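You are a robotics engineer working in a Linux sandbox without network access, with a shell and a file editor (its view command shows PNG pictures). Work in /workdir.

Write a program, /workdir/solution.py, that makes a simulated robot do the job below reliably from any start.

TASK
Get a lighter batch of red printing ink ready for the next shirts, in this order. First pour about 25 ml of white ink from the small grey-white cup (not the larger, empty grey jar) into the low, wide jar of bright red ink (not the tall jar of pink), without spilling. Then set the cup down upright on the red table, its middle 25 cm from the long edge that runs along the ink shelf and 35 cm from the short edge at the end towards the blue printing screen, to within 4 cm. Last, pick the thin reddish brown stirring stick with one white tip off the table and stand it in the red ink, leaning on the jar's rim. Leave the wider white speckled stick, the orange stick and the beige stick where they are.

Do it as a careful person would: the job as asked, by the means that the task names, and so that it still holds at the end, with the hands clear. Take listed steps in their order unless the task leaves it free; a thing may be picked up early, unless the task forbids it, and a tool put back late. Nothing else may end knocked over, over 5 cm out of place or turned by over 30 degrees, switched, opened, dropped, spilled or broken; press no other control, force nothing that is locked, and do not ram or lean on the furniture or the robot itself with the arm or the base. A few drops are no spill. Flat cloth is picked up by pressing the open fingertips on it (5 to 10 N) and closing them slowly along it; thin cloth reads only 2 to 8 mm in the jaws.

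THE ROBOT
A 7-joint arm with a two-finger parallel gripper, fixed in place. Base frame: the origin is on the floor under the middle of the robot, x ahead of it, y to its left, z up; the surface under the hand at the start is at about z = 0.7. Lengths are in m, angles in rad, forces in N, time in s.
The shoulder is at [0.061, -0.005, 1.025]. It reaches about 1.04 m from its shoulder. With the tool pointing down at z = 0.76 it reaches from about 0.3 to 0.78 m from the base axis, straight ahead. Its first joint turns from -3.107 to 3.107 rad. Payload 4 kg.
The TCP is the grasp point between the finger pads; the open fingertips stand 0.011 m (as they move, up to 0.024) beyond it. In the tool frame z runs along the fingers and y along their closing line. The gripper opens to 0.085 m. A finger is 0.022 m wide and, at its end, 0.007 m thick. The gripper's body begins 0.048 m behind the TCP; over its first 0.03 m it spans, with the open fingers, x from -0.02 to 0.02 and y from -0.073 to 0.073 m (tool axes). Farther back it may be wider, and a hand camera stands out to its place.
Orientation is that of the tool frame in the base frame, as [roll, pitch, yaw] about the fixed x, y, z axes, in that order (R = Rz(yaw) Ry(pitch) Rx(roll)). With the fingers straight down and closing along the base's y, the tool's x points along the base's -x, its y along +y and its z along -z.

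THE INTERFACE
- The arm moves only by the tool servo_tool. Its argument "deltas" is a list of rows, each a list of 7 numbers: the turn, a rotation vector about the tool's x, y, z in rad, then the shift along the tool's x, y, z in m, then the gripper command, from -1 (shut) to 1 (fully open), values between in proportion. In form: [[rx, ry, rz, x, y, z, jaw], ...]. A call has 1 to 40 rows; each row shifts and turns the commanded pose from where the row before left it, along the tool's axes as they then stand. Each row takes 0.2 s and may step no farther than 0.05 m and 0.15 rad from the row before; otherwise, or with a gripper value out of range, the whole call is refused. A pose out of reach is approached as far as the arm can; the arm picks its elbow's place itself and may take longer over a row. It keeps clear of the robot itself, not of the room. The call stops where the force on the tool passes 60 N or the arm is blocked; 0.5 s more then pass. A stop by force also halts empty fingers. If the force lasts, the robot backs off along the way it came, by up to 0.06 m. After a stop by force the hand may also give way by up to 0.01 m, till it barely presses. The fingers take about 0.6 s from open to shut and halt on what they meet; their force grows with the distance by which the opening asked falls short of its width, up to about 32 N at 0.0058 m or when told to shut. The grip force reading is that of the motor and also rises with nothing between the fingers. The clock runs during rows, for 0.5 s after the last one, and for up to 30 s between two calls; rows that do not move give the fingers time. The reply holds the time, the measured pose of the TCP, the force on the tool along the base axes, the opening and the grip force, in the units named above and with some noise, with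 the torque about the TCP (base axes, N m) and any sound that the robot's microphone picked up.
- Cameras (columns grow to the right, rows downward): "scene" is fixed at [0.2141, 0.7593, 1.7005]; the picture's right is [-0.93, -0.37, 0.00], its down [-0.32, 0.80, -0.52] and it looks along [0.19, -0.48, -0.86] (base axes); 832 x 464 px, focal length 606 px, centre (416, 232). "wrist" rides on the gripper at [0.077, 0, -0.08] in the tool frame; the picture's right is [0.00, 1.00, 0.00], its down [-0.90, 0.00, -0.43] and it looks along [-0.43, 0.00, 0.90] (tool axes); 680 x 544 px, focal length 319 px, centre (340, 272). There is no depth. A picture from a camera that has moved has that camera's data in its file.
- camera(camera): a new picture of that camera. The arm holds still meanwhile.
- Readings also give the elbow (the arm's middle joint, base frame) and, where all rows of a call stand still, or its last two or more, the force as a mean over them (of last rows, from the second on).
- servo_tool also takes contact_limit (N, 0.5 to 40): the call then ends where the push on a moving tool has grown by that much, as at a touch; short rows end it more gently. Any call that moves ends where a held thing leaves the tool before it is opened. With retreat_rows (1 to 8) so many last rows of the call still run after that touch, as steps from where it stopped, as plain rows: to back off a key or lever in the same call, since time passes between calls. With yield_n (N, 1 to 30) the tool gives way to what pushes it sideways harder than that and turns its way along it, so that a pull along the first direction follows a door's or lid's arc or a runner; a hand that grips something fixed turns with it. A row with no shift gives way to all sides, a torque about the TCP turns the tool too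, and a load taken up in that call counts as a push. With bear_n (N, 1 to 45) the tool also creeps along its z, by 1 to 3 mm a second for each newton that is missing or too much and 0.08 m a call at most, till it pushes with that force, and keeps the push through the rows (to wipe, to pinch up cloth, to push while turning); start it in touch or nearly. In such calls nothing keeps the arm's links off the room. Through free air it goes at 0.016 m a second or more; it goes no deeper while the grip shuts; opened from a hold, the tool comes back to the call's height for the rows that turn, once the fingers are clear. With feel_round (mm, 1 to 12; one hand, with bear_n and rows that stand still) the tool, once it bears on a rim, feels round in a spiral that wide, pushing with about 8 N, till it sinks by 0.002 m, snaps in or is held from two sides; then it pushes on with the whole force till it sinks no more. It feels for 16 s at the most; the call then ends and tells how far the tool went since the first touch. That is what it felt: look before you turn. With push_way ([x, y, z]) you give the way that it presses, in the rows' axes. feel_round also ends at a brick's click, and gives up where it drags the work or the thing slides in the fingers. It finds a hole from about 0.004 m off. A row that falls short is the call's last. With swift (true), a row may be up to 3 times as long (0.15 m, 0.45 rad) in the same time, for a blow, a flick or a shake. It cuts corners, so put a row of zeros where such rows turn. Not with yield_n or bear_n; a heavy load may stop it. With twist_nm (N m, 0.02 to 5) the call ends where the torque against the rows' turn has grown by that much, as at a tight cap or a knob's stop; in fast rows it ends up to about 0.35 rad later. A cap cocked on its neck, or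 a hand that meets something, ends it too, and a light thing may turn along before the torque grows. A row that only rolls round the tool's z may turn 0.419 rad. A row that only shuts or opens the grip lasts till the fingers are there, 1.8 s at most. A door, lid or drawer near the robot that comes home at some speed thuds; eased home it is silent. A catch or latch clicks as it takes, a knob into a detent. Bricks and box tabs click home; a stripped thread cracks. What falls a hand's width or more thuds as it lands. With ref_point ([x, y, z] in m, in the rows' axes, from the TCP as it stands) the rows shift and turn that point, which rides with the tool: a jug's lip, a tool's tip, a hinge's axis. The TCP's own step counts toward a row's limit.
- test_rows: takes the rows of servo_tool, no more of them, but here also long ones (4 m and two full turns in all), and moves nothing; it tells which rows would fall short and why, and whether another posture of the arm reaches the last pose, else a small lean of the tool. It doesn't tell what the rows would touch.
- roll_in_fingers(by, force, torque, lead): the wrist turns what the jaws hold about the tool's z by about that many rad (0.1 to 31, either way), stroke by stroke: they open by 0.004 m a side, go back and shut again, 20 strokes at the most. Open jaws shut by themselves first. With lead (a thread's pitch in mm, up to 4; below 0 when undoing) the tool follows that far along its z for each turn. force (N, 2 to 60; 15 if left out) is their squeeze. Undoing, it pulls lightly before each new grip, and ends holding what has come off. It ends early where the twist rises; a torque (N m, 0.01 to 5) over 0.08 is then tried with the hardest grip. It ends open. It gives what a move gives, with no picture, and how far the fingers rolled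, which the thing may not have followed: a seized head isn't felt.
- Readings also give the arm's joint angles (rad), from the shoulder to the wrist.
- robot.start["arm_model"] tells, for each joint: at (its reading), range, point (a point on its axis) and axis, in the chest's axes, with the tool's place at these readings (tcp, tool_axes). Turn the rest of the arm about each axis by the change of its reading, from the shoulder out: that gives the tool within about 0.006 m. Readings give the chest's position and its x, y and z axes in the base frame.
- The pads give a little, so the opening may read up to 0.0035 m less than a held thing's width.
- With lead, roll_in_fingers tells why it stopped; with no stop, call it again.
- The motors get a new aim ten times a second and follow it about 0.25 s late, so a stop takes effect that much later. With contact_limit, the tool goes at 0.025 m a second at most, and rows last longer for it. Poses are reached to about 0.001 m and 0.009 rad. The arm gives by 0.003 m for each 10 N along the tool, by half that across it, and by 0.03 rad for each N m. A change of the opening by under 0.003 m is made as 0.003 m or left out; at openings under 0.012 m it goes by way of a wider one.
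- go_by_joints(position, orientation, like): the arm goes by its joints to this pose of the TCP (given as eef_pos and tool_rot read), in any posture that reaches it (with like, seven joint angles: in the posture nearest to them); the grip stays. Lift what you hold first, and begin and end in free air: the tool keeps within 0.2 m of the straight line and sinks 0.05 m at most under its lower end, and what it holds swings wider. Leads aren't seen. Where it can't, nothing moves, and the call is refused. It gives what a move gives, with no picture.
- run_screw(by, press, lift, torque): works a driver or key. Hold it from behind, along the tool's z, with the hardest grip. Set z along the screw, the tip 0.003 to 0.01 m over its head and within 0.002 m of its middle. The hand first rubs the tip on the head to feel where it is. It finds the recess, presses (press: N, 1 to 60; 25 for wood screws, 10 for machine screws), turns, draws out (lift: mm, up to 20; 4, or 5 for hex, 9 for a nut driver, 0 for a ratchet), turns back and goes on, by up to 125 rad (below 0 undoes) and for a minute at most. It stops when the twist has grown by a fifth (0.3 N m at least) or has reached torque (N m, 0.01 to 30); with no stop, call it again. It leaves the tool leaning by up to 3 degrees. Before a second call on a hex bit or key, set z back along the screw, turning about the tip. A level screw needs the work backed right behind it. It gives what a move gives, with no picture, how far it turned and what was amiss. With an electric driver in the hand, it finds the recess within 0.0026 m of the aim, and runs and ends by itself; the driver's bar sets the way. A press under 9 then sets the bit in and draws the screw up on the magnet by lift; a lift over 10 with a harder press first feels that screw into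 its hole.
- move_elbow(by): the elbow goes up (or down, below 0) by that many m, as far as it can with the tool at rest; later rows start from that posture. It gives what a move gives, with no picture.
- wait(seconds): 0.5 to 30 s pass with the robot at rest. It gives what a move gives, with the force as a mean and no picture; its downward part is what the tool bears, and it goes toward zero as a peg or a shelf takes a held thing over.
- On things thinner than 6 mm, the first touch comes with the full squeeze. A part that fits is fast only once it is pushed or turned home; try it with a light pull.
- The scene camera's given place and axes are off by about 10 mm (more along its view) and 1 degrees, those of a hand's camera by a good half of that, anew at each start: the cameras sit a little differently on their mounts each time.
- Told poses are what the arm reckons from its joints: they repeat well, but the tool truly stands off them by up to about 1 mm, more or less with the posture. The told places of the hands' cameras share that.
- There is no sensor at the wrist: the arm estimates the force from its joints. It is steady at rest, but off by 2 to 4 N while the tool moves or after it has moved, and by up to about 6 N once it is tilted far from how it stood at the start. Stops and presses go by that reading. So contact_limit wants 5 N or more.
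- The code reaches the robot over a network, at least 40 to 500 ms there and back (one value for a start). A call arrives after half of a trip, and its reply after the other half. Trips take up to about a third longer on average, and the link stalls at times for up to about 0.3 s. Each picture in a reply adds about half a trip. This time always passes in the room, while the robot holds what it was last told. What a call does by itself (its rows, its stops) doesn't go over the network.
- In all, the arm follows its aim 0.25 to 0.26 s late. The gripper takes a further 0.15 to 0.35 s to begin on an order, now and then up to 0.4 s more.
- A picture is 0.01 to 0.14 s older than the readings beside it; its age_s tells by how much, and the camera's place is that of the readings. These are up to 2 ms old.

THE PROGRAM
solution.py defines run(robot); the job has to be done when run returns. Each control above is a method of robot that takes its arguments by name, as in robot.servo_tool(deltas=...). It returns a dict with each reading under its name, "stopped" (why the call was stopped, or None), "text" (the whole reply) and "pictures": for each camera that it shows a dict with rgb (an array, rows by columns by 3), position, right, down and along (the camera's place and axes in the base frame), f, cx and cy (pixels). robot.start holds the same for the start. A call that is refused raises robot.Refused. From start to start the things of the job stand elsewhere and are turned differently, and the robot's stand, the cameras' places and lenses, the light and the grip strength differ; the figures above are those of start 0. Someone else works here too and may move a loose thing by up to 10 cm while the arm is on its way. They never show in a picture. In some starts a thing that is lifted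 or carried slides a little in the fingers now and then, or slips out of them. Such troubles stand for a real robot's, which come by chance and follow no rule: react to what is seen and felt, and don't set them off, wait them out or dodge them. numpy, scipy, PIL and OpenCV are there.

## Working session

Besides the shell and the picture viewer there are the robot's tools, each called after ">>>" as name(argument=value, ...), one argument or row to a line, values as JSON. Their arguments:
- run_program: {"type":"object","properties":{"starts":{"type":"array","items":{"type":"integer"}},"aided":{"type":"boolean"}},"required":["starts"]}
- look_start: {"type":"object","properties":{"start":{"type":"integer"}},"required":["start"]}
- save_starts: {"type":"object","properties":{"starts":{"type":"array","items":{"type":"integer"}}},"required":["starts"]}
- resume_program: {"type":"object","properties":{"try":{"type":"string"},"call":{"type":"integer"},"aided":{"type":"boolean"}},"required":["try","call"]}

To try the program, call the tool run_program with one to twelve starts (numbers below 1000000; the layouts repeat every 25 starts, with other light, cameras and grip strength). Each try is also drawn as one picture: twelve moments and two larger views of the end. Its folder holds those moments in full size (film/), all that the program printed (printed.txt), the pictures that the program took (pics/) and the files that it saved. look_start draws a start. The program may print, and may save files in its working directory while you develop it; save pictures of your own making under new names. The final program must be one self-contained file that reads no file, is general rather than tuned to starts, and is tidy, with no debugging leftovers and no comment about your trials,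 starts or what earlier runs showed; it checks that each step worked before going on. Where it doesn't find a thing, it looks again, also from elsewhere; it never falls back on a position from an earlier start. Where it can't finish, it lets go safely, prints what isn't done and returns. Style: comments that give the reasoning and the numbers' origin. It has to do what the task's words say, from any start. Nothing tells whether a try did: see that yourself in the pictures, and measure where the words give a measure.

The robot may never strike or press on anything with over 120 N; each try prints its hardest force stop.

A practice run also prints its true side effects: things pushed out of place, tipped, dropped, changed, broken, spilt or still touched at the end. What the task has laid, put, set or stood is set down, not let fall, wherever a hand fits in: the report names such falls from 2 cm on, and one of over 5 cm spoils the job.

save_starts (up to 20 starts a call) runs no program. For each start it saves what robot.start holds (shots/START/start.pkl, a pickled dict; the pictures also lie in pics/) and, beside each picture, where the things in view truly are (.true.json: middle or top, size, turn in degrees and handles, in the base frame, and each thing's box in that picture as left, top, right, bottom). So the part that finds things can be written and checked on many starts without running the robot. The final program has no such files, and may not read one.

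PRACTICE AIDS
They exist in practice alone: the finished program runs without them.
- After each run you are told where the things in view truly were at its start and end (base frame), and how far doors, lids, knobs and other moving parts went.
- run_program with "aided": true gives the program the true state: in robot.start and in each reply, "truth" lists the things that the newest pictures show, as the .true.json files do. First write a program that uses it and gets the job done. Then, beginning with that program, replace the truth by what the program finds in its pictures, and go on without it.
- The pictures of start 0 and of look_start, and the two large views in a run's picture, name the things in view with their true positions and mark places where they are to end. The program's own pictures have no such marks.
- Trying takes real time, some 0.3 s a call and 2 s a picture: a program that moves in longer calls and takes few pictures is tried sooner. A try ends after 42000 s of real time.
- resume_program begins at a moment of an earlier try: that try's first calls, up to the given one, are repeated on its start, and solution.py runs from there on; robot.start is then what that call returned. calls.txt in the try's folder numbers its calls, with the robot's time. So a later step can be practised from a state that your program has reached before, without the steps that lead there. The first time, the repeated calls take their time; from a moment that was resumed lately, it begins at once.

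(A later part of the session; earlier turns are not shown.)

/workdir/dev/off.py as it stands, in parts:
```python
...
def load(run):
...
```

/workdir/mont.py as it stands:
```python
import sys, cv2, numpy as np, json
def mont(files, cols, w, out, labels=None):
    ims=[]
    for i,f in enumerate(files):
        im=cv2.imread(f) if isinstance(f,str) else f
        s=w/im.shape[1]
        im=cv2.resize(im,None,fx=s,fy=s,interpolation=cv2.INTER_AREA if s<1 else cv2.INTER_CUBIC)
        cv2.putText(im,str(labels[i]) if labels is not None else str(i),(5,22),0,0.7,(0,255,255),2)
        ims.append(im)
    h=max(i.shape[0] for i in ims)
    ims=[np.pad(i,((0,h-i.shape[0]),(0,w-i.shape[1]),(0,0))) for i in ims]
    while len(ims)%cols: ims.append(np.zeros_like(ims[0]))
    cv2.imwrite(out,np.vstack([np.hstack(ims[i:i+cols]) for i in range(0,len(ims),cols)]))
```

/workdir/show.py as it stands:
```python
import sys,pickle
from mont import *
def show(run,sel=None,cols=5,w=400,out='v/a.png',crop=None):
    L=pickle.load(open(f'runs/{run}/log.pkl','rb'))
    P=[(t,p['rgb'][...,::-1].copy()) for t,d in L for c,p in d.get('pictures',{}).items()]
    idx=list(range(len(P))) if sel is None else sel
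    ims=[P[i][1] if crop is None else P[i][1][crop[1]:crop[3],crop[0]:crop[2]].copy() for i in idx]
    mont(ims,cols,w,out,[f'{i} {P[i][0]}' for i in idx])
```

>>> run_program(
  starts=[3,6,8,9,5,1],
  aided=true,
)

```text
start 3: the program ran to its end; ended at 127 s after 62 calls; force stops 0; side effects: spilled 38 ml or g; white cup is still touched; something was spilt; picture: runs/018_start3/film.png
truly, at the start (base frame, m): white mixing cup middle [0.348, -0.009, 0.747], turned -161.0 degrees; red ink jar middle [0.506, -0.102, 0.743], turned -138.0 degrees; folding table top [0.47, -0.15, 0.7], turned -90.0 degrees; stirring stick middle [0.362, -0.36, 0.702], turned -90.0 degrees; open mixing tub middle [0.39, 0.325, 0.748], turned -90.0 degrees; sponge middle [0.322, 0.135, 0.718]; empty grey jar middle [0.643, 0.215, 0.766], turned -90.0 degrees; paper sheet middle [0.335, 0.122, 0.7], its own corners [[0.215, 0.129, 0.7], [0.304, 0.006, 0.7], [0.455, 0.115, 0.7], [0.366, 0.238, 0.7]], 100% lying open; spray head middle [0.65, 0.46, 0.788], turned -90.0 degrees; flat stick middle [0.314, 0.368, 0.702], turned 1.0 degrees
truly, at the end (base frame, m): white mixing cup middle [0.511, -0.06, 0.848], turned 144.0 degrees; red ink jar middle [0.506, -0.102, 0.743], turned -138.0 degrees; folding table top [0.47, -0.15, 0.7], turned -90.0 degrees; stirring stick middle [0.362, -0.36, 0.702], turned -90.0 degrees; pink jar middle [0.72, 0.006, 0.778], turned -90.0 degrees; stirring stick middle [0.758, -0.093, 0.811], turned 134.0 degrees; green jar middle [0.747, -0.103, 0.78], turned -90.0 degrees; paper sheet middle [0.335, 0.122, 0.7], its own corners [[0.215, 0.129, 0.7], [0.304, 0.006, 0.7], [0.455, 0.115, 0.7], [0.366, 0.238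, 0.7]], 100% lying open; sponge middle [0.322, 0.135, 0.718]; empty grey jar middle [0.643, 0.215, 0.766], turned -90.0 degrees; blue jar middle [0.788, -0.205, 0.778], turned -90.0 degrees; stirring stick middle [0.74, -0.306, 0.757], turned -131.0 degrees; yellow mixing cup middle [0.773, -0.334, 0.729], turned -90.0 degrees; open mixing tub middle [0.39, 0.325, 0.748], turned -90.0 degrees; oil pouch middle [0.612, -0.483, 0.802], turned -90.0 degrees
fill 148.2 brim 57.7 tilt 80.5 true 81 grip 20.8 F 1.1:0 2.3:10 3.6:15 4.9:21 6.1:24 7.4:30 8.7:28
real 1027
end at 126.8 calls 60 low elbow 1.186

start 6: the program ran to its end; ended at 127 s after 59 calls; force stops 0; side effects: white cup is still touched; picture: runs/018_start6/film.png
truly, at the start (base frame, m): white mixing cup middle [0.592, 0.132, 0.747], turned -8.0 degrees; red ink jar middle [0.498, -0.067, 0.743], turned 147.0 degrees; folding table top [0.47, -0.1, 0.7], turned -90.0 degrees; stirring stick middle [0.362, -0.31, 0.702], turned -90.0 degrees; red jar top [0.498, -0.067, 0.704], turned 147.0 degrees; oil pouch middle [0.612, -0.433, 0.802], turned -90.0 degrees; stirring stick middle [0.74, -0.256, 0.757], turned -131.0 degrees
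truly, at the end (base frame, m): white mixing cup middle [0.499, -0.023, 0.851], turned 38.0 degrees; red ink jar middle [0.498, -0.067, 0.743], turned 147.0 degrees; stirring stick middle [0.362, -0.31, 0.702], turned -90.0 degrees; red jar top [0.498, -0.067, 0.704], turned 147.0 degrees; pink jar middle [0.72, 0.056, 0.778], turned -90.0 degrees; stirring stick middle [0.758, -0.043, 0.811], turned 134.0 degrees; green jar middle [0.747, -0.053, 0.78], turned -90.0 degrees; paper sheet middle [0.335, 0.172, 0.7], its own corners [[0.215, 0.179, 0.7], [0.304, 0.056, 0.7], [0.455, 0.165, 0.7], [0.366, 0.288, 0.7]], 100% lying open; sponge middle [0.322, 0.185, 0.718]; blue jar middle [0.788, -0.155, 0.778], turned -90.0 degrees; empty grey jar middle [0.643, 0.265, 0.766], turned -90.0 degrees; stirring stick middle [0.74, -0.256, 0.757], turned -131.0 degrees; yellow mixing cup middle [0.773, -0.284, 0.729], turned -90.0 degrees; oil pouch middle [0.612, -0.433, 0.802], turned -90.0 degrees; open mixing tub middle [0.39, 0.375, 0.748], turned -90.0 degrees
fill 130.5 brim 60.2 tilt 78.5 true 78 grip 22.0 F 1.2:0 2.6:0 4.1:-1 5.5:-2 7.0:-1 8.4:-4
real 515
end at 126.3 calls 58 low elbow 1.1151

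start 8: the program ran to its end; ended at 129 s after 57 calls; force stops 0; side effects: spilled 24 ml or g; white cup is still touched; something was spilt; picture: runs/018_start8/film.png
truly, at the start (base frame, m): white mixing cup middle [0.365, 0.2, 0.747], turned -40.0 degrees; red ink jar middle [0.498, 0.359, 0.743], turned 22.0 degrees; folding table top [0.474, 0.262, 0.7], turned -45.0 degrees; stirring stick middle [0.546, 0.037, 0.702], turned -45.0 degrees; red jar top [0.498, 0.359, 0.704], turned 22.0 degrees
truly, at the end (base frame, m): white mixing cup middle [0.533, 0.331, 0.849], turned -6.0 degrees; red ink jar middle [0.498, 0.359, 0.743], turned 22.0 degrees; folding table top [0.474, 0.262, 0.7], turned -45.0 degrees; stirring stick middle [0.546, 0.037, 0.702], turned -45.0 degrees; red jar top [0.498, 0.359, 0.704], turned 22.0 degrees; stirring stick middle [0.637, 0.507, 0.811], turned 179.0 degrees; green jar middle [0.636, 0.491, 0.78], turned -45.0 degrees; pink jar middle [0.54, 0.549, 0.778], turned -45.0 degrees; blue jar middle [0.737, 0.448, 0.778], turned -45.0 degrees; stirring stick middle [0.775, 0.342, 0.757], turned -86.0 degrees; yellow mixing cup middle [0.818, 0.346, 0.729], turned -45.0 degrees; oil pouch middle [0.809, 0.127, 0.802], turned -45.0 degrees; empty grey jar middle [0.338, 0.642, 0.766], turned -45.0 degrees; paper sheet middle [0.186, 0.359, 0.7], its own corners [[0.096, 0.279, 0.7], [0.246, 0.255, 0.7], [0.275, 0.439, 0.7], [0.125, 0.462, 0.7]], 100% lying open; sponge middle [0.168, 0.359, 0.718]; orange jar middle [0.951, 0.256, 0.763], turned -45.0 degrees
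fill 153.4 brim 56.9 tilt 78.3 true 76 grip 22.4 F 1.2:0 2.9:6 4.6:13 6.3:21 8.0:26
real 996
end at 128.8 calls 56 low elbow 1.103

start 9: the program ran to its end; ended at 126 s after 57 calls; force stops 0; side effects: spilled 18 ml or g; white cup is still touched; something was spilt; picture: runs/018_start9/film.png
truly, at the start (base frame, m): white mixing cup middle [0.346, 0.564, 0.747], turned -133.0 degrees; red ink jar middle [0.423, 0.457, 0.743], turned -147.0 degrees; folding table top [0.368, 0.368, 0.7], turned -45.0 degrees; stirring stick middle [0.44, 0.143, 0.702], turned -45.0 degrees; oil pouch middle [0.703, 0.233, 0.802], turned -45.0 degrees
truly, at the end (base frame, m): white mixing cup middle [0.461, 0.436, 0.85], turned -121.0 degrees; red ink jar middle [0.423, 0.457, 0.743], turned -147.0 degrees; stirring stick middle [0.44, 0.143, 0.702], turned -45.0 degrees; stirring stick middle [0.531, 0.612, 0.811], turned 179.0 degrees; green jar middle [0.53, 0.597, 0.78], turned -45.0 degrees; blue jar middle [0.631, 0.554, 0.778], turned -45.0 degrees; stirring stick middle [0.669, 0.448, 0.757], turned -86.0 degrees; pink jar middle [0.434, 0.655, 0.778], turned -45.0 degrees; yellow mixing cup middle [0.712, 0.452, 0.729], turned -45.0 degrees; oil pouch middle [0.703, 0.233, 0.802], turned -45.0 degrees; empty grey jar middle [0.232, 0.748, 0.766], turned -45.0 degrees; orange jar middle [0.845, 0.362, 0.763], turned -45.0 degrees; paper sheet middle [0.08, 0.465, 0.7], its own corners [[-0.01, 0.385, 0.7], [0.14, 0.361, 0.7], [0.169, 0.545, 0.7], [0.019, 0.568, 0.7]], 100% lying open; sponge middle [0.061, 0.465, 0.718]
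fill 160.1 brim 56.0 tilt 73.6 true 73 grip 32.1 F 1.2:0 2.9:-2 4.5:1 6.2:5 8.0:9
real 980
end at 125.9 calls 56 low elbow 1.175

start 5: the program ran to its end; ended at 116 s after 63 calls; force stops 0; side effects: spilled 35 ml or g; white cup is still touched; something was spilt; picture: runs/018_start5/film.png
truly, at the start (base frame, m): white mixing cup middle [0.268, 0.329, 0.747], turned -146.0 degrees; red ink jar middle [0.447, 0.421, 0.743], turned 35.0 degrees; folding table top [0.403, 0.332, 0.7], turned -45.0 degrees; stirring stick middle [0.476, 0.108, 0.702], turned -45.0 degrees; sponge middle [0.097, 0.429, 0.718]; paper sheet middle [0.115, 0.429, 0.7], its own corners [[0.026, 0.349, 0.7], [0.176, 0.325, 0.7], [0.205, 0.509, 0.7], [0.055, 0.533, 0.7]], 100% lying open; pink jar middle [0.47, 0.619, 0.778], turned -45.0 degrees; empty grey jar middle [0.267, 0.713, 0.766], turned -45.0 degrees; open mixing tub middle [0.011, 0.612, 0.748], turned -45.0 degrees; stirring stick middle [0.566, 0.577, 0.811], turned 179.0 degrees
truly, at the end (base frame, m): white mixing cup middle [0.485, 0.398, 0.851], turned -123.0 degrees; red ink jar middle [0.447, 0.421, 0.743], turned 35.0 degrees; folding table top [0.403, 0.332, 0.7], turned -45.0 degrees; stirring stick middle [0.476, 0.108, 0.702], turned -45.0 degrees; stirring stick middle [0.566, 0.577, 0.811], turned 179.0 degrees; green jar middle [0.566, 0.561, 0.78], turned -45.0 degrees; blue jar middle [0.667, 0.518, 0.778], turned -45.0 degrees; pink jar middle [0.47, 0.619, 0.778], turned -45.0 degrees; stirring stick middle [0.704, 0.413, 0.757], turned -86.0 degrees; yellow mixing cup middle [0.747, 0.416, 0.729], turned -45.0 degrees; oil pouch middle [0.739, 0.197, 0.802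], turned -45.0 degrees; empty grey jar middle [0.267, 0.713, 0.766], turned -45.0 degrees; paper sheet middle [0.115, 0.429, 0.7], its own corners [[0.026, 0.349, 0.7], [0.176, 0.325, 0.7], [0.205, 0.509, 0.7], [0.055, 0.533, 0.7]], 100% lying open; sponge middle [0.097, 0.429, 0.718]; orange jar middle [0.88, 0.326, 0.763], turned -45.0 degrees
fill 160.3 brim 56.0 tilt 77.8 true 78 grip 26.4 F 1.0:0 2.1:9 3.3:16 4.4:20 5.6:24 6.7:30 7.8:32 8.9:34
real 1004
end at 115.5 calls 62 low elbow 1.1122

start 1: the program ran to its end; ended at 192 s after 97 calls; force stops 0; side effects: spilled 45 ml or g; white cup is still touched; something was spilt; picture: runs/018_start1/film.png
truly, at the start (base frame, m): white mixing cup middle [0.342, 0.516, 0.747], turned -41.0 degrees; red ink jar middle [0.418, 0.387, 0.743], turned -141.0 degrees; folding table top [0.403, 0.332, 0.7], turned -45.0 degrees; stirring stick middle [0.476, 0.108, 0.702], turned -45.0 degrees
truly, at the end (base frame, m): white mixing cup middle [0.455, 0.357, 0.846], turned -72.0 degrees; red ink jar middle [0.418, 0.387, 0.743], turned -141.0 degrees; stirring stick middle [0.476, 0.108, 0.702], turned -45.0 degrees; stirring stick middle [0.566, 0.577, 0.811], turned 179.0 degrees; green jar middle [0.566, 0.561, 0.78], turned -45.0 degrees; pink jar middle [0.47, 0.619, 0.778], turned -45.0 degrees; stirring stick middle [0.704, 0.413, 0.757], turned -86.0 degrees; blue jar middle [0.667, 0.518, 0.778], turned -45.0 degrees; yellow mixing cup middle [0.747, 0.416, 0.729], turned -45.0 degrees; oil pouch middle [0.739, 0.197, 0.802], turned -45.0 degrees; paper sheet middle [0.115, 0.429, 0.7], its own corners [[0.026, 0.349, 0.7], [0.176, 0.325, 0.7], [0.205, 0.509, 0.7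], [0.055, 0.533, 0.7]], 100% lying open; sponge middle [0.097, 0.429, 0.718]; empty grey jar middle [0.267, 0.713, 0.766], turned -45.0 degrees; orange jar middle [0.88, 0.326, 0.763], turned -45.0 degrees
Setback: the arm did not get there (stopped in row 8: the held thing left the tool; the commanded pose is now the measured one).
Setback: the arm did not get there (stopped in row 8: the held thing left the tool; the commanded pose is now the measured one).
fill 155.3 brim 56.7 tilt 76.6 true 72 grip 36.7 F 1.1:0 2.7:14 4.1:18 5.7:21 7.1:23 8.6:23
real 710
end at 191.4 calls 94 low elbow 1.158
```

```bash
cd /workdir; sed -n '/choose: (.take/,$p' runs/018_start1/trace.txt | cut -c1-170; for s in 3 5 6 8 9; do echo == $s; grep "ink_in_cup\|check_cup" runs/018_start$s/trace.txt | tail -6 | cut -c1-130 | paste - -; done
```

```text
[71.6] choose: ('take the cup', [27], 'az', 58, 'room', 29.0, 'stretch', 0.0)
[74.6] see: ('cup', 0.3, [-2.0, -0.2, 0.1])
[80.2] see: ('cup', 0.3, [-1.7, -0.2, 0.1])
   ink_in_cup 154.4
[85.7] check_cup: ('hold', [-0.6, 0.2, -20.7], 'fill', 154, 'w', 0.0792, 41.5, ([-1.9, -0.3, -0.4], 0))
[88.8] stop in _run/attempt/take_cup/move: stopped in row 8: the held thing left the tool; the commande [0.3404, 0.5157, 0.8372]
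[104.6] see: ('cup', 14.1, [-1.9, -0.0, 0.0])
[104.6] choose: ('take the cup', [38], 'az', 59, 'room', 32.6, 'stretch', 0.0)
[107.6] see: ('cup', 0.5, [-1.5, -0.2, 0.0])
[113.1] see: ('cup', 0.1, [-1.5, -0.1, 0.0])
   ink_in_cup 155.1
[118.9] check_cup: ('hold', [0.3, -0.3, -20.9], 'fill', 155, 'w', 0.0796, 41.0, ([-1.8, 0.1, -0.3], 0))
[122.5] stop in _run/attempt/take_cup/move: stopped in row 8: the held thing left the tool; the commande [0.3282, 0.5196, 0.8424]
[138.4] see: ('cup', 6.0, [-2.2, 0.5, 0.0])
[138.4] choose: ('take the cup', [27], 'az', 59, 'room', 33.9, 'stretch', 0.0)
[141.4] see: ('cup', 0.5, [-2.0, -0.0, 0.0])
[149.6] see: ('cup', 0.5, [-1.6, 0.3, 0.0])
   ink_in_cup 155.3
[155.3] check_cup: ('hold', [-0.2, -0.1, -20.7], 'fill', 155, 'w', 0.0788, 42.3, ([-1.6, 0.2, 0.1], 0))
   ink_in_cup 155.0
[159.4] check_cup: ('hold', [0.9, 0.1, -20.5], 'fill', 155, 'w', 0.0776, 37.8, ([-2.6, -0.3, 0.1], 0))
[159.4] choose: ('pour', [3, -45], 'az', 38, 'room', 16.3, 'stretch', 0.0)
   ink_in_cup 154.8
[163.6] check_cup: ('hold', [0.3, 0.6, -19.8], 'fill', 155, 'w', 0.0776, 37.6, ([-1.8, 0.1, -0.6], 0))
[163.6] see: ('red jar', 0.3, [-1.7, -0.2, -0.1])
   ink_in_cup 106.0
[187.1] check_cup: ('hold', [2.9, 0.2, -17.3], 'fill', 155, 'w', 0.0772, 36.7, ([-7.5, -0.2, 0.9], 8))
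   ink_in_cup 106.9
[191.4] check_cup: ('hold', [2.8, 0.3, -17.1], 'fill', 155, 'w', 0.0772, 36.6, ([-7.4, -0.2, 0.6], 8))
== 3
   ink_in_cup 148.2	[100.0] check_cup: ('hold', [-1.8, 0.7, -21.1], 'fill', 148, 'w', 0.0781, 21.2, ([0.7, -1.0, 0.5], 1))
   ink_in_cup 81.3	[122.5] check_cup: ('hold', [-1.0, 0.9, -20.5], 'fill', 148, 'w', 0.0773, 19.9, ([0.8, -1.0, 1.2], 1))
   ink_in_cup 81.6	[126.8] check_cup: ('hold', [-1.1, 0.8, -20.3], 'fill', 148, 'w', 0.0773, 19.9, ([0.9, -0.9, 1.0], 1))
== 5
   ink_in_cup 160.3	[90.0] check_cup: ('hold', [-1.0, -0.2, -20.3], 'fill', 160, 'w', 0.0774, 26.5, ([1.1, -0.1, 0.6], 0))
   ink_in_cup 92.5	[111.4] check_cup: ('hold', [-0.6, -0.5, -20.5], 'fill', 160, 'w', 0.0774, 26.1, ([-0.3, 0.8, 0.5], 0))
   ink_in_cup 105.2	[115.5] check_cup: ('hold', [-0.5, -0.6, -20.7], 'fill', 160, 'w', 0.0774, 26.5, ([0.6, 0.8, 0.7], 0))
== 6
   ink_in_cup 130.5	[100.4] check_cup: ('hold', [-0.4, -0.4, -18.1], 'fill', 131, 'w', 0.0799, 22.4, ([-0.5, -0.7, -0.4], 1))
   ink_in_cup 96.1	[122.0] check_cup: ('hold', [0.3, -0.3, -18.2], 'fill', 131, 'w', 0.0799, 22.3, ([-0.8, -0.9, -0.1], 1))
   ink_in_cup 96.9	[126.3] check_cup: ('hold', [0.3, -0.3, -18.2], 'fill', 131, 'w', 0.0799, 21.7, ([-0.8, -0.9, -0.1], 1))
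== 8
   ink_in_cup 151.6	[101.6] check_cup: ('hold', [-0.7, -1.1, -22.2], 'fill', 153, 'w', 0.0793, 23.8, ([-0.6, 0.9, 0.3], 0))
   ink_in_cup None	[124.1] check_cup: ('hold', [0.6, -0.7, -22.0], 'fill', 153, 'w', 0.0785, 21.8, ([-2.4, 0.8, 0.9], 2))
   ink_in_cup 109.4	[128.8] check_cup: ('hold', [0.6, -0.8, -22.1], 'fill', 153, 'w', 0.0785, 22.2, ([-2.4, 0.9, 1.0], 2))
== 9
   ink_in_cup 159.5	[99.2] check_cup: ('hold', [-1.2, 0.8, -19.8], 'fill', 160, 'w', 0.0792, 32.8, ([2.2, -0.4, -0.3], 0))
   ink_in_cup 106.4	[121.4] check_cup: ('hold', [-0.2, 0.7, -19.6], 'fill', 160, 'w', 0.078, 29.3, ([1.2, -0.1, 0.2], 0))
   ink_in_cup 122.9	[125.9] check_cup: ('hold', [-0.3, 0.6, -19.6], 'fill', 160, 'w', 0.078, 29.1, ([1.2, -0.0, 0.2], 0))
```

```bash
cd /workdir && python -c "
from show import *
import pickle,glob
ims=[];lab=[]
for s in (1,8,6):
    L=pickle.load(open(f'runs/018_start{s}/log.pkl','rb'))
    P=[(t,p['rgb'][...,::-1].copy()) for t,d in L for c,p in d.get('pictures',{}).items()]
    k=[i for i,(t,_) in enumerate(P) if t.startswith('_run/look')]
    for i in (k[0]-1,k[0],k[1],k[2],k[-1]):
        im=P[i][1][200:544,168:512].astype(float); im=np.clip(im*110/np.median(im[100:250,100:250]),0,255).astype(np.uint8)
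        ims.append(im); lab.append(f'{s} {i}')
mont(ims,5,310,'v/a.png',lab)
" && echo ok
```

```text
Traceback (most recent call last):
  File "<string>", line 9, in <module>
    for i in (k[0]-1,k[0],k[1],k[2],k[-1]):
              ~^^^
IndexError: list index out of range
```

View /workdir/v/a.png

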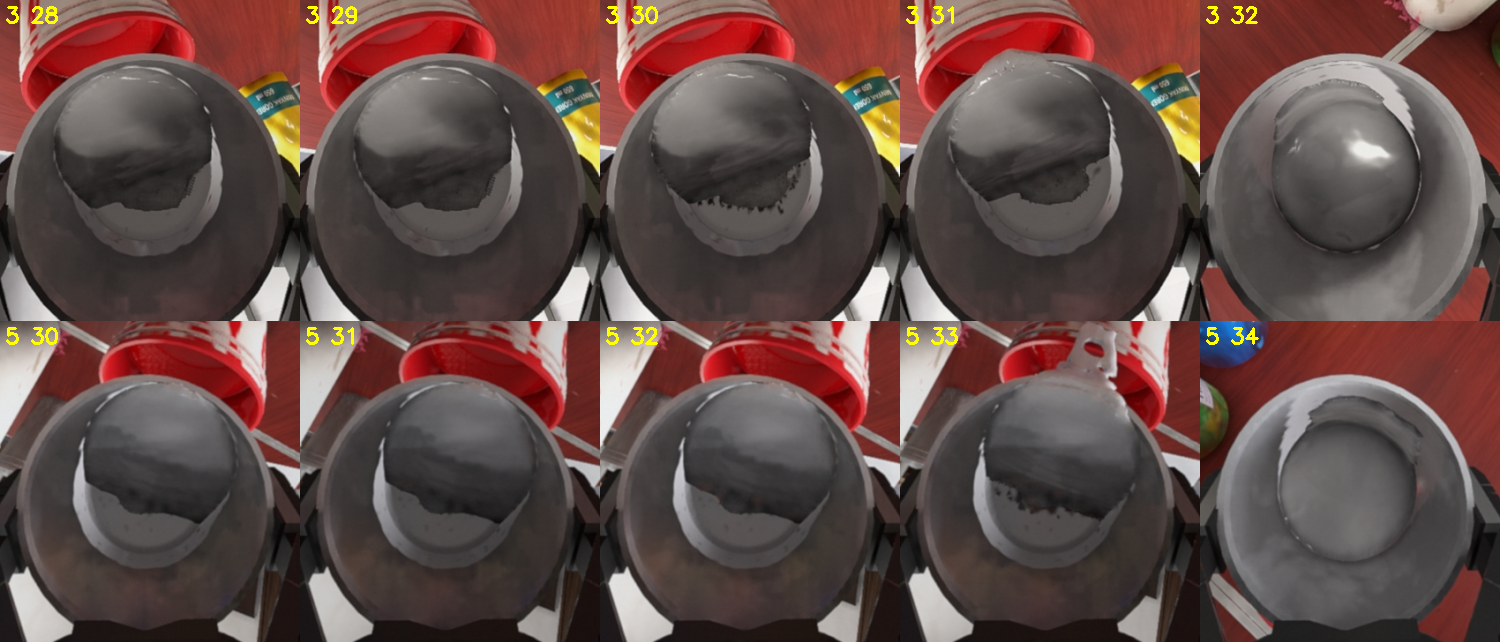

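```bash
cd /workdir && ls . src dev && wc -l src/* && cat src/e_job.py
```

```text
.:
__pycache__
dev
mk.sh
mont.py
pics
runs
shots
show.py
solution.py
src
start0
t1.py
t10.py
t11.py
t12.py
t13.py
t14.py
t15.py
t16.py
t17.py
t18.py
t19.py
t2.py
t20.py
t21.py
t22.py
t23.py
t24.py
t25.py
t26.py
t27.py
t28.py
t29.py
t3.py
t30.py
t31.py
t32.py
t33.py
t34.py
t35.py
t36.py
t37.py
t38.py
t39.py
t4.py
t40.py
t5.py
t6.py
t7.py
t8.py
t9.py
tr.py
v

dev:
base.py
cuplevel.py
e1.py
e2.py
e3.py
e4.py
e5.py
e6.py
e7.py
e8.py
e9.py
ed.py
off.py
old_c_sense.txt
old_e_job.txt
vis0.py
wrap.py
x_cal.py
x_dose.py
x_flow.py
x_scale.py
x_survey.py
x_weigh.py

src:
a_head.py
b_view.py
c_sense.py
d_arm.py
e_job.py
  114 src/a_head.py
  301 src/b_view.py
  183 src/c_sense.py
  127 src/d_arm.py
  531 src/e_job.py
 1256 total


# ---------------------------------------------------------------- the job

CLEAR_Z = TABLE_Z + 0.29       # 7 cm over the tallest things on the table
# Leaning by 40 degrees, the palm stays behind the cup, and the hand ends as far the other
# way when the cup is tipped. The pads sit just under the rim.
GRASP_LEAN = rad(40)
GRASP_DEPTH = 0.021
CARRY_HEIGHT = 0.11            # clears the red jar by 2.5 cm
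SIDES = rad([0, -20, 20, -40, 40])
LIP_AHEAD = 0.01               # of the jar's middle; thick ink falls straight down or creeps back
LIP_GAP = 0.018                # between the tipped cup and the jar's rim
# Foot near the far wall, shaft on the near rim: 0.12 m of the stick lie inside the jar, which
# is more than half, so it rests. The grip has to be outside of the jar.
STICK_FOOT = 0.038
STICK_SLOPE = np.arctan2(JAR.height - JAR_FLOOR, STICK_FOOT + JAR_BORE)
STICK_GRIP = 0.16

# What the hand may hold, as balls (x, y, z, radius) in its own frame. The cup's frame sits in
# the middle of its rim, the stick's under the end of its white tip.
STICK = "stick"
BALLS = {CUP: np.array([(*(0.034 * heading(a) - depth * UP), 0.008)
                        for a in rad(np.arange(0, 360, 30.0)) for depth in (0.007, 0.047, 0.087)]),
         STICK: np.array([(-s, 0, 0.002, 0.007) for s in np.linspace(0.005, 0.21, 15)])}


class Job:
    def __init__(self, robot):
        self.robot = robot
        self.arm = Arm(robot)
        self.views = []            # pictures with an empty hand
        self.rims = {}             # vessel: the middle of its rim, as last seen standing
        self.stick = None          # its frame, as last seen lying
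        self.load = None           # CUP, STICK or None
        self.hold = None           # the tool's pose in the load's frame
        self.taken_at = None       # the tool's pose when it closed on the load
        self.fill = 0.0            # ml of white ink, the most that the cup was seen to hold
        self.poured = 0.0

    # ------------------------------------------------------------ looking

    def look(self):
        view = self.arm.look()
        if self.load is CUP:
            rim, axes = self.load_pose()
            view.hide(rim + 1.08 * CUP.radius * heading(rad(np.arange(0, 360, 15.0))) @ axes.T)
        elif self.load is None:
            self.views.append(view)
        return view

    def look_from(self, poses):
        """A picture from the first of these high poses that the arm can get to."""
        self.arm.rise(CLEAR_Z)
        for pose in poses:
            if self.load and self.arm.reaches(self.route(pose)):
                self.travel(pose)
                return self.look()
            if not self.load and self.arm.jump(pose):
                return self.look()
        raise Retry("the arm cannot get to a place to look from")

    def look_towards(self, azimuth, lean=GRASP_LEAN):
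        """A wide picture from half way out; a held cup stays upright. Far to the side the arm
        meets its own stand, so there the hand turns instead."""
        return self.look_from([Pose(at_height(0.49 * heading(share * azimuth), TABLE_Z + 0.49),
                                    tool_axes(azimuth, lean)) for share in (1, 0.8, 0.6, 0.4)])

    def fan(self):
        """Three pictures that cover the table between them."""
        return [self.look_towards(self.towards_table + aside) for aside in rad([-35, 0, 35])]

    def look_at(self, target, swing=0.0, beyond=0.0, height=0.4):
        """A close picture with an empty hand, turned by `swing` from straight outward. The
        camera stands `beyond` the target, or as near to that as the arm reaches with ease."""
        outward, way = heading(bearing(target)), bearing(target) + swing
        camera = at_height(target, TABLE_Z + height) + beyond * heading(way)
        options = []
        for back in np.arange(-0.09, 0.16, 0.015):
            axes = tool_axes(way - swing * max(back, 0) / 0.3, CAMERA_LEAN + np.arctan2(back, 0.3))
            pose = Pose(camera - back * outward - axes @ CAMERA, axes)
            options.append((self.arm.stretch([pose]) + 0.1 * abs(back), back, pose))
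        return self.look_from([pose for *_, pose in sorted(options)])

    def search(self, vessel, views):
        """Take the vessel's place from pictures of the whole table."""
        found = rim_candidates(views, vessel, self.table.middle, self.table.half, self.table.axes)
        if found and found[0][0] > 0.3:
            self.rims[vessel] = found[0][1]
            return True
        return False

    def search_again(self, vessel):
        if not self.search(vessel, self.fan()):
            raise Retry(f"the {vessel.name} does not stand anywhere in view")

    def see(self, vessel, view):
        """Take the vessel's place from this picture; how far it is from the last, None if unseen."""
        rim = find_rim(view, vessel, self.rims[vessel])
        if rim is None:
            return None
        moved = level_distance(rim.middle, self.rims[vessel])
        self.rims[vessel] = rim.middle
        return moved

    def confirm(self, vessel, within):
        """Look from where the hand is whether the vessel still stands where the plan has it."""
        moved = self.see(vessel, self.look())
        if moved is None or moved > within:
            raise Retry(f"the {vessel.name} is not where it was")

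    def confirm_jar(self):
        """The same with a full hand, which has to search by itself if the jar is out of sight."""
        moved = self.see(JAR, self.look())
        if moved is None:
            self.search_again(JAR)
        if moved is None or moved > 0.01:
            raise Retry("the red jar is not where it was")

    def locate(self, vessel):
        """A fresh fix on the vessel from above, with an empty hand; returns the picture."""
        for swing in rad([0, 40, -40]):
            view = self.look_at(self.rims[vessel], swing)
            if self.see(vessel, view) is not None:
                return view
            self.search_again(vessel)
        raise Retry(f"the {vessel.name}'s rim cannot be made out")

    def survey(self):
        start = self.robot.start["pictures"]
        self.views = self.views or [self.arm.view(start["wrist"])]
        try:
            self.towards_table = Table([View(start["scene"], np.zeros(6)), *self.views]).direction
        except Retry:
            self.towards_table = bearing(self.arm.pose.place)
        self.fan()
        self.table = Table(self.views)
        self.towards_table = bearing(self.table.middle)
        for vessel in (CUP, JAR):
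            if not self.search(vessel, self.views):
                self.search_again(vessel)
        self.calibrate()
        self.find_spot()
        for swing in rad([-45, 45]):
            self.look_at(self.spot, swing, beyond=0.08)
        self.room = Room(self.table, self.views, [(rim, v.radius) for v, rim in self.rims.items()])

    def calibrate(self):
        """Solve for the hand camera's mounting error from views all round both vessels."""
        for vessel in (JAR, CUP):
            for swing in rad([0, -60, 60]):
                self.see(vessel, self.look_at(self.rims[vessel], swing, beyond=0.07))
        sightings = {vessel: list(filter(None, (find_rim(view, vessel, rim, 0.03) for view in self.views)))
                     for vessel, rim in self.rims.items()}
        # Sightings from before a vessel was moved do not fit in; the worst go one by one.
        while min(map(len, sightings.values())) >= 4:
            mount, circles, misses = solve_mount(sightings)
            vessel = max(misses, key=lambda v: max(misses[v]))
            if max(misses[vessel]) < 0.0008:
                self.arm.mount[:] = mount
                self.rims = circles
                return
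            del sightings[vessel][np.argmax(misses[vessel])]
        del self.views[1:]
        raise Retry("the views of the cup and the jar do not agree")

    def find_spot(self):
        """Where the cup is to stand. The shelf lies along the edge away from the robot."""
        table = self.table = Table(self.views)
        end = table.screen_end(self.views)
        for side in (1, -1, 0.7, -0.7):
            if not end:
                corner = table.point(side * (table.half[0] + 0.25), table.half[1])
                end = table.screen_end([self.look_towards(bearing(corner), rad(65))])
        if not end:
            raise Retry("the blue printing screen is not in view")
        for axis, side, aim in ((0, end, (end, 0)), (1, 1, (-0.3 * end, 1))):
            if not table.settle_edge(self.views, axis, side):
                self.look_at(table.point(*table.half * aim), beyond=-0.2, height=0.5)
                if not table.settle_edge(self.views, axis, side):
                    raise Retry("the table's edges cannot be made out")
        self.spot = table.point(end * (table.half[0] + TABLE_HANDLE - FROM_SCREEN_EDGE),
                                table.half[1] - FROM_SHELF_EDGE)

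    # ------------------------------------------------------------ planning

    def load_pose(self):
        axes = self.arm.pose.axes @ self.hold.axes.T
        return Pose(self.arm.pose.place - axes @ self.hold.place, axes)

    def carrying(self, place, axes):
        """The tool's pose that puts the load's frame here."""
        return Pose(place + axes @ self.hold.place, axes @ self.hold.axes)

    def clearance(self, poses, target=None):
        """The least gap between the hand or its load and the things around, along these poses.
        The load may come as near to `target` as it likes, and so may an empty hand."""
        parts = [(HAND, None if self.load else target)]
        if self.load:
            own = BALLS[self.load]
            parts.append((np.column_stack([(own[:, :3] - self.hold.place) @ self.hold.axes, own[:, 3]]), target))
        path, gaps = poses[:1] + between(poses, 0.02, 0.15), []
        for balls, allowed in parts:
            points = np.array([pose.place + balls[:, :3] @ pose.axes.T for pose in path])
            gaps += [(self.room.gap(points) - balls[:, 3]).min()]
            gaps += [(vessel_gap(points, vessel, rim) - balls[:, 3]).min()
                     for vessel, rim in self.rims.items() if vessel not in (allowed, self.load)]
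        return min(gaps)

    def route(self, goal):
        """Up, across at the lowest height that is clear, and down: what is carried low falls little."""
        for level in TABLE_Z + np.array([0, 0.19, 0.23, 0.27, 0.31, 0.36]):
            across = self.arm.sweep(raised(self.arm.pose, level), raised(goal, level))
            if self.clearance(across) > 0.015:
                break
        return across + [goal]

    def choose(self, options, what, target=None):
        """Of (cost, poses, label) options, the one with room to spare that the arm can follow.
        More than 3 cm of room gains nothing; costs are in the same measure."""
        ranked = []
        for cost, poses, label in options:
            stretch = self.arm.stretch(poses)
            room = self.clearance(poses, target) if stretch < 0.07 else -1
            if room > 0:
                ranked.append((cost + stretch / 2 - min(room, 0.03), len(ranked), poses, label))
        for *_, poses, label in sorted(ranked)[:40]:
            if self.arm.reaches(self.route(poses[0]) + poses[1:]):
                return poses, label
        raise Retry(f"there is no room or no reach to {what}")

    @staticmethod
    def ways(place):
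        """Bearings for the hand at this place, each with a small cost for being turned aside."""
        return [(0.006 * swing ** 2, bearing(place) + swing) for swing in rad(np.arange(-140, 141, 10.0))]

    def travel(self, goal):
        self.arm.move(self.route(goal))

    # ------------------------------------------------------------ holding and letting go

    def close_on(self, load, frame, opening):
        self.arm.grip(opening)
        self.load, self.hold, self.taken_at = load, relative(self.arm.pose, frame), self.arm.pose

    def holds(self):
        """Whether the jaws are kept open by the load; the pads give by up to 3.5 mm."""
        width = 2 * CUP.radius if self.load is CUP else STICK_WIDTH
        return self.load is not None and abs(self.arm.opening - width + 0.0015) < 0.0035

    def let_go(self):
        """Open, draw the fingers back along themselves, and go up."""
        if self.load is CUP:
            self.rims[CUP] = at_height(self.load_pose().place, TABLE_Z + CUP.height)
        self.load = None
        self.arm.grip(min(self.arm.opening + 0.02, FULL_OPENING))
        if self.arm.pose.place[2] < CLEAR_Z - 0.05:
            back = shifted(self.arm.pose, -0.05 * self.arm.pose.axes[:, 2])
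            self.arm.run_rows(self.arm.rows([back], 0.008, 0.1))
            self.arm.rise(CLEAR_Z)
        self.arm.grip(FULL_OPENING)

    def put_back(self):
        """Set the load down where it was taken, or else where the hand is."""
        try:
            self.travel(shifted(self.taken_at, 0.03 * UP))
            self.arm.feel([shifted(self.taken_at, -0.005 * UP)], 6, 0.003)
        except Retry:
            down = Pose(at_height(self.arm.pose.place, self.taken_at.place[2] - 0.005), self.arm.pose.axes)
            self.arm.run_rows(self.arm.rows([down], 0.005, 0.1), contact_limit=6)
        self.let_go()

    def recover(self):
        """Get to where any step can start afresh: with the load held high, or the hand clear."""
        self.arm.wait(1)
        if self.holds():
            self.arm.rise(self.taken_at.place[2] + CARRY_HEIGHT)
        else:
            self.let_go()

    # ------------------------------------------------------------ the cup

    @staticmethod
    def grasp_poses(rim, way):
        """Above, behind and at the grasp, and lifted. The way in is level, so that the cup's
        round wall meets the pads gently if it is off the middle."""
        grasp = Pose(rim - GRASP_DEPTH * UP, tool_axes(way, GRASP_LEAN))
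        behind = shifted(grasp, -0.035 * heading(way))
        return [shifted(behind, CARRY_HEIGHT * UP), behind, grasp, shifted(grasp, CARRY_HEIGHT * UP)]

    def take_cup(self):
        self.locate(CUP)
        options = [(cost, self.grasp_poses(self.rims[CUP], way), way) for cost, way in self.ways(self.rims[CUP])]
        (above, behind, *_), way = self.choose(options, "take the cup", CUP)
        self.travel(above)
        self.confirm(CUP, 0.006)
        if self.arm.feel([behind]):
            raise Retry("the hand met something beside the cup")
        self.confirm(CUP, 0.006)
        _, behind, grasp, lifted = self.grasp_poses(self.rims[CUP], way)
        if self.arm.feel([behind, grasp]):
            raise Retry("the fingers met the cup")
        self.close_on(CUP, Pose(self.rims[CUP], turn(way * UP)), 0)
        self.check_cup()
        self.arm.move([lifted], step=0.01)
        self.check_cup()

    def check_cup(self):
        """Measure how the upright cup sits in the fingers, and where its ink stands."""
        if not self.holds():
            raise Retry("the cup is not in the fingers")
        view = self.arm.look()
        guess, axes = self.load_pose()
        for drop in (0, 0.006, 0.012):
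            found = trace_rim(view, CUP, guess - drop * UP)
            if found:
                # The rim's size in the picture tells how far under the camera it is.
                camera = view.pose()[0]
                rim = camera + (found.middle - camera) * CUP.radius / found.radius
                self.fill = max(self.fill, ink_in_cup(view, rim) or 0)
                self.hold = relative(self.arm.pose, Pose(rim, axes))
                return
        self.put_back()
        raise Retry("the cup does not sit in the fingers as it should")

    def pour_poses(self, way, side, tilts):
        """The cup tipped about its lip, which stays over the jar, as low as its wall or foot allows."""
        towards = heading(way + side)
        poses = []
        for tilt in tilts:
            tip = tipped(way + side, tilt)
            rise = max(0, min(CUP.height * np.cos(tilt), (JAR.radius + LIP_AHEAD) / np.tan(tilt + 1e-6)))
            lip = self.rims[JAR] + (rise + LIP_GAP) * UP + LIP_AHEAD * towards
            poses.append(self.carrying(lip - CUP.radius * tip @ towards, tip @ turn(way * UP)))
        return poses

    def before_jar(self, way):
        """From here the camera sees the whole jar over the upright cup."""
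        place = at_height(self.rims[JAR] - 0.14 * heading(way), TABLE_Z + CUP.height + CARRY_HEIGHT)
        return self.carrying(place, turn(way * UP))

    def reach_jar(self):
        """Bring the cup in front of the jar. Returns the hand's bearing, and how far aside from
        it the cup is to tip: that keeps the wrist nearer to the robot if the jar stands far out."""
        options = [(cost + 0.01 * abs(side),
                    [self.before_jar(way)] + self.pour_poses(way, side, rad(np.arange(0, 91, 15.0))),
                    (way, side))
                   for cost, way in self.ways(self.rims[JAR]) for side in SIDES]
        poses, plan = self.choose(options, "pour", JAR)
        self.travel(poses[0])
        self.check_cup()
        self.confirm_jar()
        return plan

    def cup_tilt(self):
        return np.arccos(min(self.load_pose().axes[2, 2], 1))

    def tip(self, plan, tilt):
        start = self.cup_tilt()
        tilts = np.linspace(start, tilt, int(abs(tilt - start) / 0.12) + 2)[1:]
        self.arm.move(self.pour_poses(*plan, tilts), step=0.03, angle=0.14)

    def ink_runs(self):
        view = self.look()
        if jar_match(view, self.rims[JAR]) < 0.55:
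            raise Retry("the red jar is not where it was")
        return ink_over_lip(view, self.load_pose(), self.rims[JAR]) > 0.0015

    def nudge(self, plan, start, end):
        """A small change of tilt. Counted from the commanded pose, the arm's errors do not add up."""
        before, after = self.pour_poses(*plan, (start, end))
        self.arm.move([after], step=0.03, angle=0.14, start=before)

    def start_flow(self, plan):
        """Tip in small steps until ink comes over the lip, then on to where it runs well."""
        brim = brim_tilt(self.fill)
        tilt = dry = brim
        self.tip(plan, tilt)
        while not self.ink_runs():
            if tilt > rad(90):
                raise Retry("no ink comes over the lip")
            dry, step = self.cup_tilt(), rad(2 if tilt < brim + rad(15) else 1)
            self.nudge(plan, tilt, tilt + step)
            tilt += step
        onset = (dry + self.cup_tilt()) / 2
        self.nudge(plan, tilt, onset + rad(4.5 if onset > brim + rad(14) else 9))
        return onset

    def drain(self):
        self.arm.wait(5)

    def pour(self):
        if self.poured:
            return
        if self.load is not CUP:
            self.take_cup()
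        plan = self.reach_jar()
        if not self.fill:
            raise Retry("the white ink's level cannot be made out")
        try:
            self.tip(plan, rad(30))
            self.confirm(JAR, 0.008)
            self.start_flow(plan)
            self.poured = DOSE_ML
            self.drain()
        finally:
            self.tip(plan, 0)

    def cup_down_poses(self, spot, way):
        standing = self.carrying(at_height(spot, TABLE_Z + CUP.height), turn(way * UP))
        return [shifted(standing, CARRY_HEIGHT * UP), standing, shifted(standing, -0.05 * standing.axes[:, 2])]

    def cup_stands_on_spot(self):
        self.locate(CUP)
        return level_distance(self.rims[CUP], self.spot) < 0.025

    def set_cup_down(self):
        if self.load is not CUP:
            if self.cup_stands_on_spot():
                return
            self.take_cup()
        # The spot is given to within 4 cm; a third of that may be spent on keeping clear.
        spots = [self.spot, *(self.spot + 0.013 * heading(rad(np.arange(0, 360, 60.0))))]
        options = [(cost + level_distance(spot, self.spot) / 2, self.cup_down_poses(spot, way), (spot, way))
                   for spot in spots for cost, way in self.ways(spot)]
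        (above, standing, _), plan = self.choose(options, "set the cup down")
        self.travel(above)
        self.check_cup()
        self.arm.move([shifted(self.cup_down_poses(*plan)[1], 0.02 * UP)], step=0.015)
        self.check_cup()
        standing = self.cup_down_poses(*plan)[1]
        if not self.arm.feel([shifted(standing, 0.01 * UP), shifted(standing, -0.012 * UP)], 6, 0.003):
            raise Retry("the table did not take the cup")
        self.let_go()
        if not self.cup_stands_on_spot():
            raise Retry("the cup does not stand on its spot")

    # ------------------------------------------------------------ the stick

    def search_stick(self, views):
        for view in reversed(views):
            stick = find_stick(view, self.table.middle, self.table.half, self.table.axes)
            if stick:
                return stick
        return None

    def locate_stick(self):
        near = self.stick or self.search_stick(self.views) or self.search_stick(self.fan())
        if near:
            self.stick = self.search_stick([self.look_at(near.place - 0.06 * near.axes[:, 0])])
        if not near or not self.stick:
            self.stick = self.search_stick(self.fan())
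            raise Retry("the stick does not lie where it was looked for")

    def take_stick(self):
        self.locate_stick()
        stick = self.stick
        ready = Pose(stick.place - STICK_GRIP * stick.axes[:, 0] + 0.04 * UP,
                     tool_axes(bearing(stick.axes[:, 0]), 0))
        above = shifted(ready, CARRY_HEIGHT * UP)
        self.choose([(0, [above, ready], None)], "take the stick")
        self.arm.grip(0.03)
        self.travel(above)
        self.arm.move([ready], step=0.015)
        if not stick_lies_at(self.arm.look(), stick):
            raise Retry("the stick is not where it was")
        # The stick is only 4 mm thick, so the fingers close along the table's felt height.
        if not self.arm.feel([shifted(ready, -0.03 * UP)], 7, 0.003):
            raise Retry("the fingers did not reach the table")
        self.close_on(STICK, stick, 0)
        if self.holds():
            self.arm.move([above], step=0.01)
        if not self.holds():
            raise Retry("the stick is not in the fingers")

    def stick_poses(self, way, roll):
        """Level over the jar, where the camera sees it; tipped over it; the tip just over its
        floor; the tip near the far wall and the shaft 2 mm over the rim; the hand drawn back."""
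        rim = self.rims[JAR]

        def pose(forward, up, slope, roll):
            axes = tipped(way, slope) @ turn(way * UP) @ turn([roll, 0, 0])
            return self.carrying(rim + forward * heading(way) + up * UP, axes)

        floor, steep = JAR_FLOOR - JAR.height, STICK_SLOPE + rad(10)
        rest = pose(STICK_FOOT, floor + 0.002, STICK_SLOPE, roll)
        return [pose(0.11, 0.07, 0, roll), pose(0.02, 0.04, steep, roll), pose(0.02, floor + 0.008, steep, roll),
                rest, shifted(rest, -0.05 * rest.axes[:, 2])]

    def stand_stick(self):
        if self.load is not STICK:
            self.take_stick()
        options = [(0.2 * cost + 0.02 * abs(roll), self.stick_poses(way, roll), (way, roll))
                   for cost, way in self.ways(self.rims[JAR]) for roll in rad([0, -20, 20, -35, 35])]
        poses, (way, roll) = self.choose(options, "stand the stick in the jar", JAR)
        self.travel(poses[0])
        self.confirm_jar()
        _, over, inside, rest, _ = self.stick_poses(way, roll)
        self.arm.move([over])
        # A stick that has sagged between the pads pivots back when its tip meets the jar's floor.
        self.arm.feel([inside, rest])
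        self.let_go()
        if not stick_leans_in(self.locate(JAR), self.rims[JAR], way):
            raise Retry("the stick is not seen leaning in the jar")

    # ------------------------------------------------------------ all of it

    def attempt(self, step):
        """Run a step until it works. Each step starts from what the hand holds and sees."""
        for _ in range(8):
            try:
                return step()
            except Retry as trouble:
                reason = str(trouble)
                print(f"Setback: {reason}.")
                self.recover()
        raise GiveUp(reason)


def run(robot):
    job = Job(robot)
    steps = [(job.survey, "finding the things"), (job.pour, "pouring the white ink"),
             (job.set_cup_down, "setting the cup down"), (job.stand_stick, "standing the stick in the ink")]
    try:
        while steps:
            job.attempt(steps[0][0])
            del steps[0]
    except (GiveUp, Retry, robot.Refused) as trouble:
        print(f"Stopped: {trouble}. Not done: {', '.join(name for _, name in steps)}.")
        if job.load:
            job.put_back()
```

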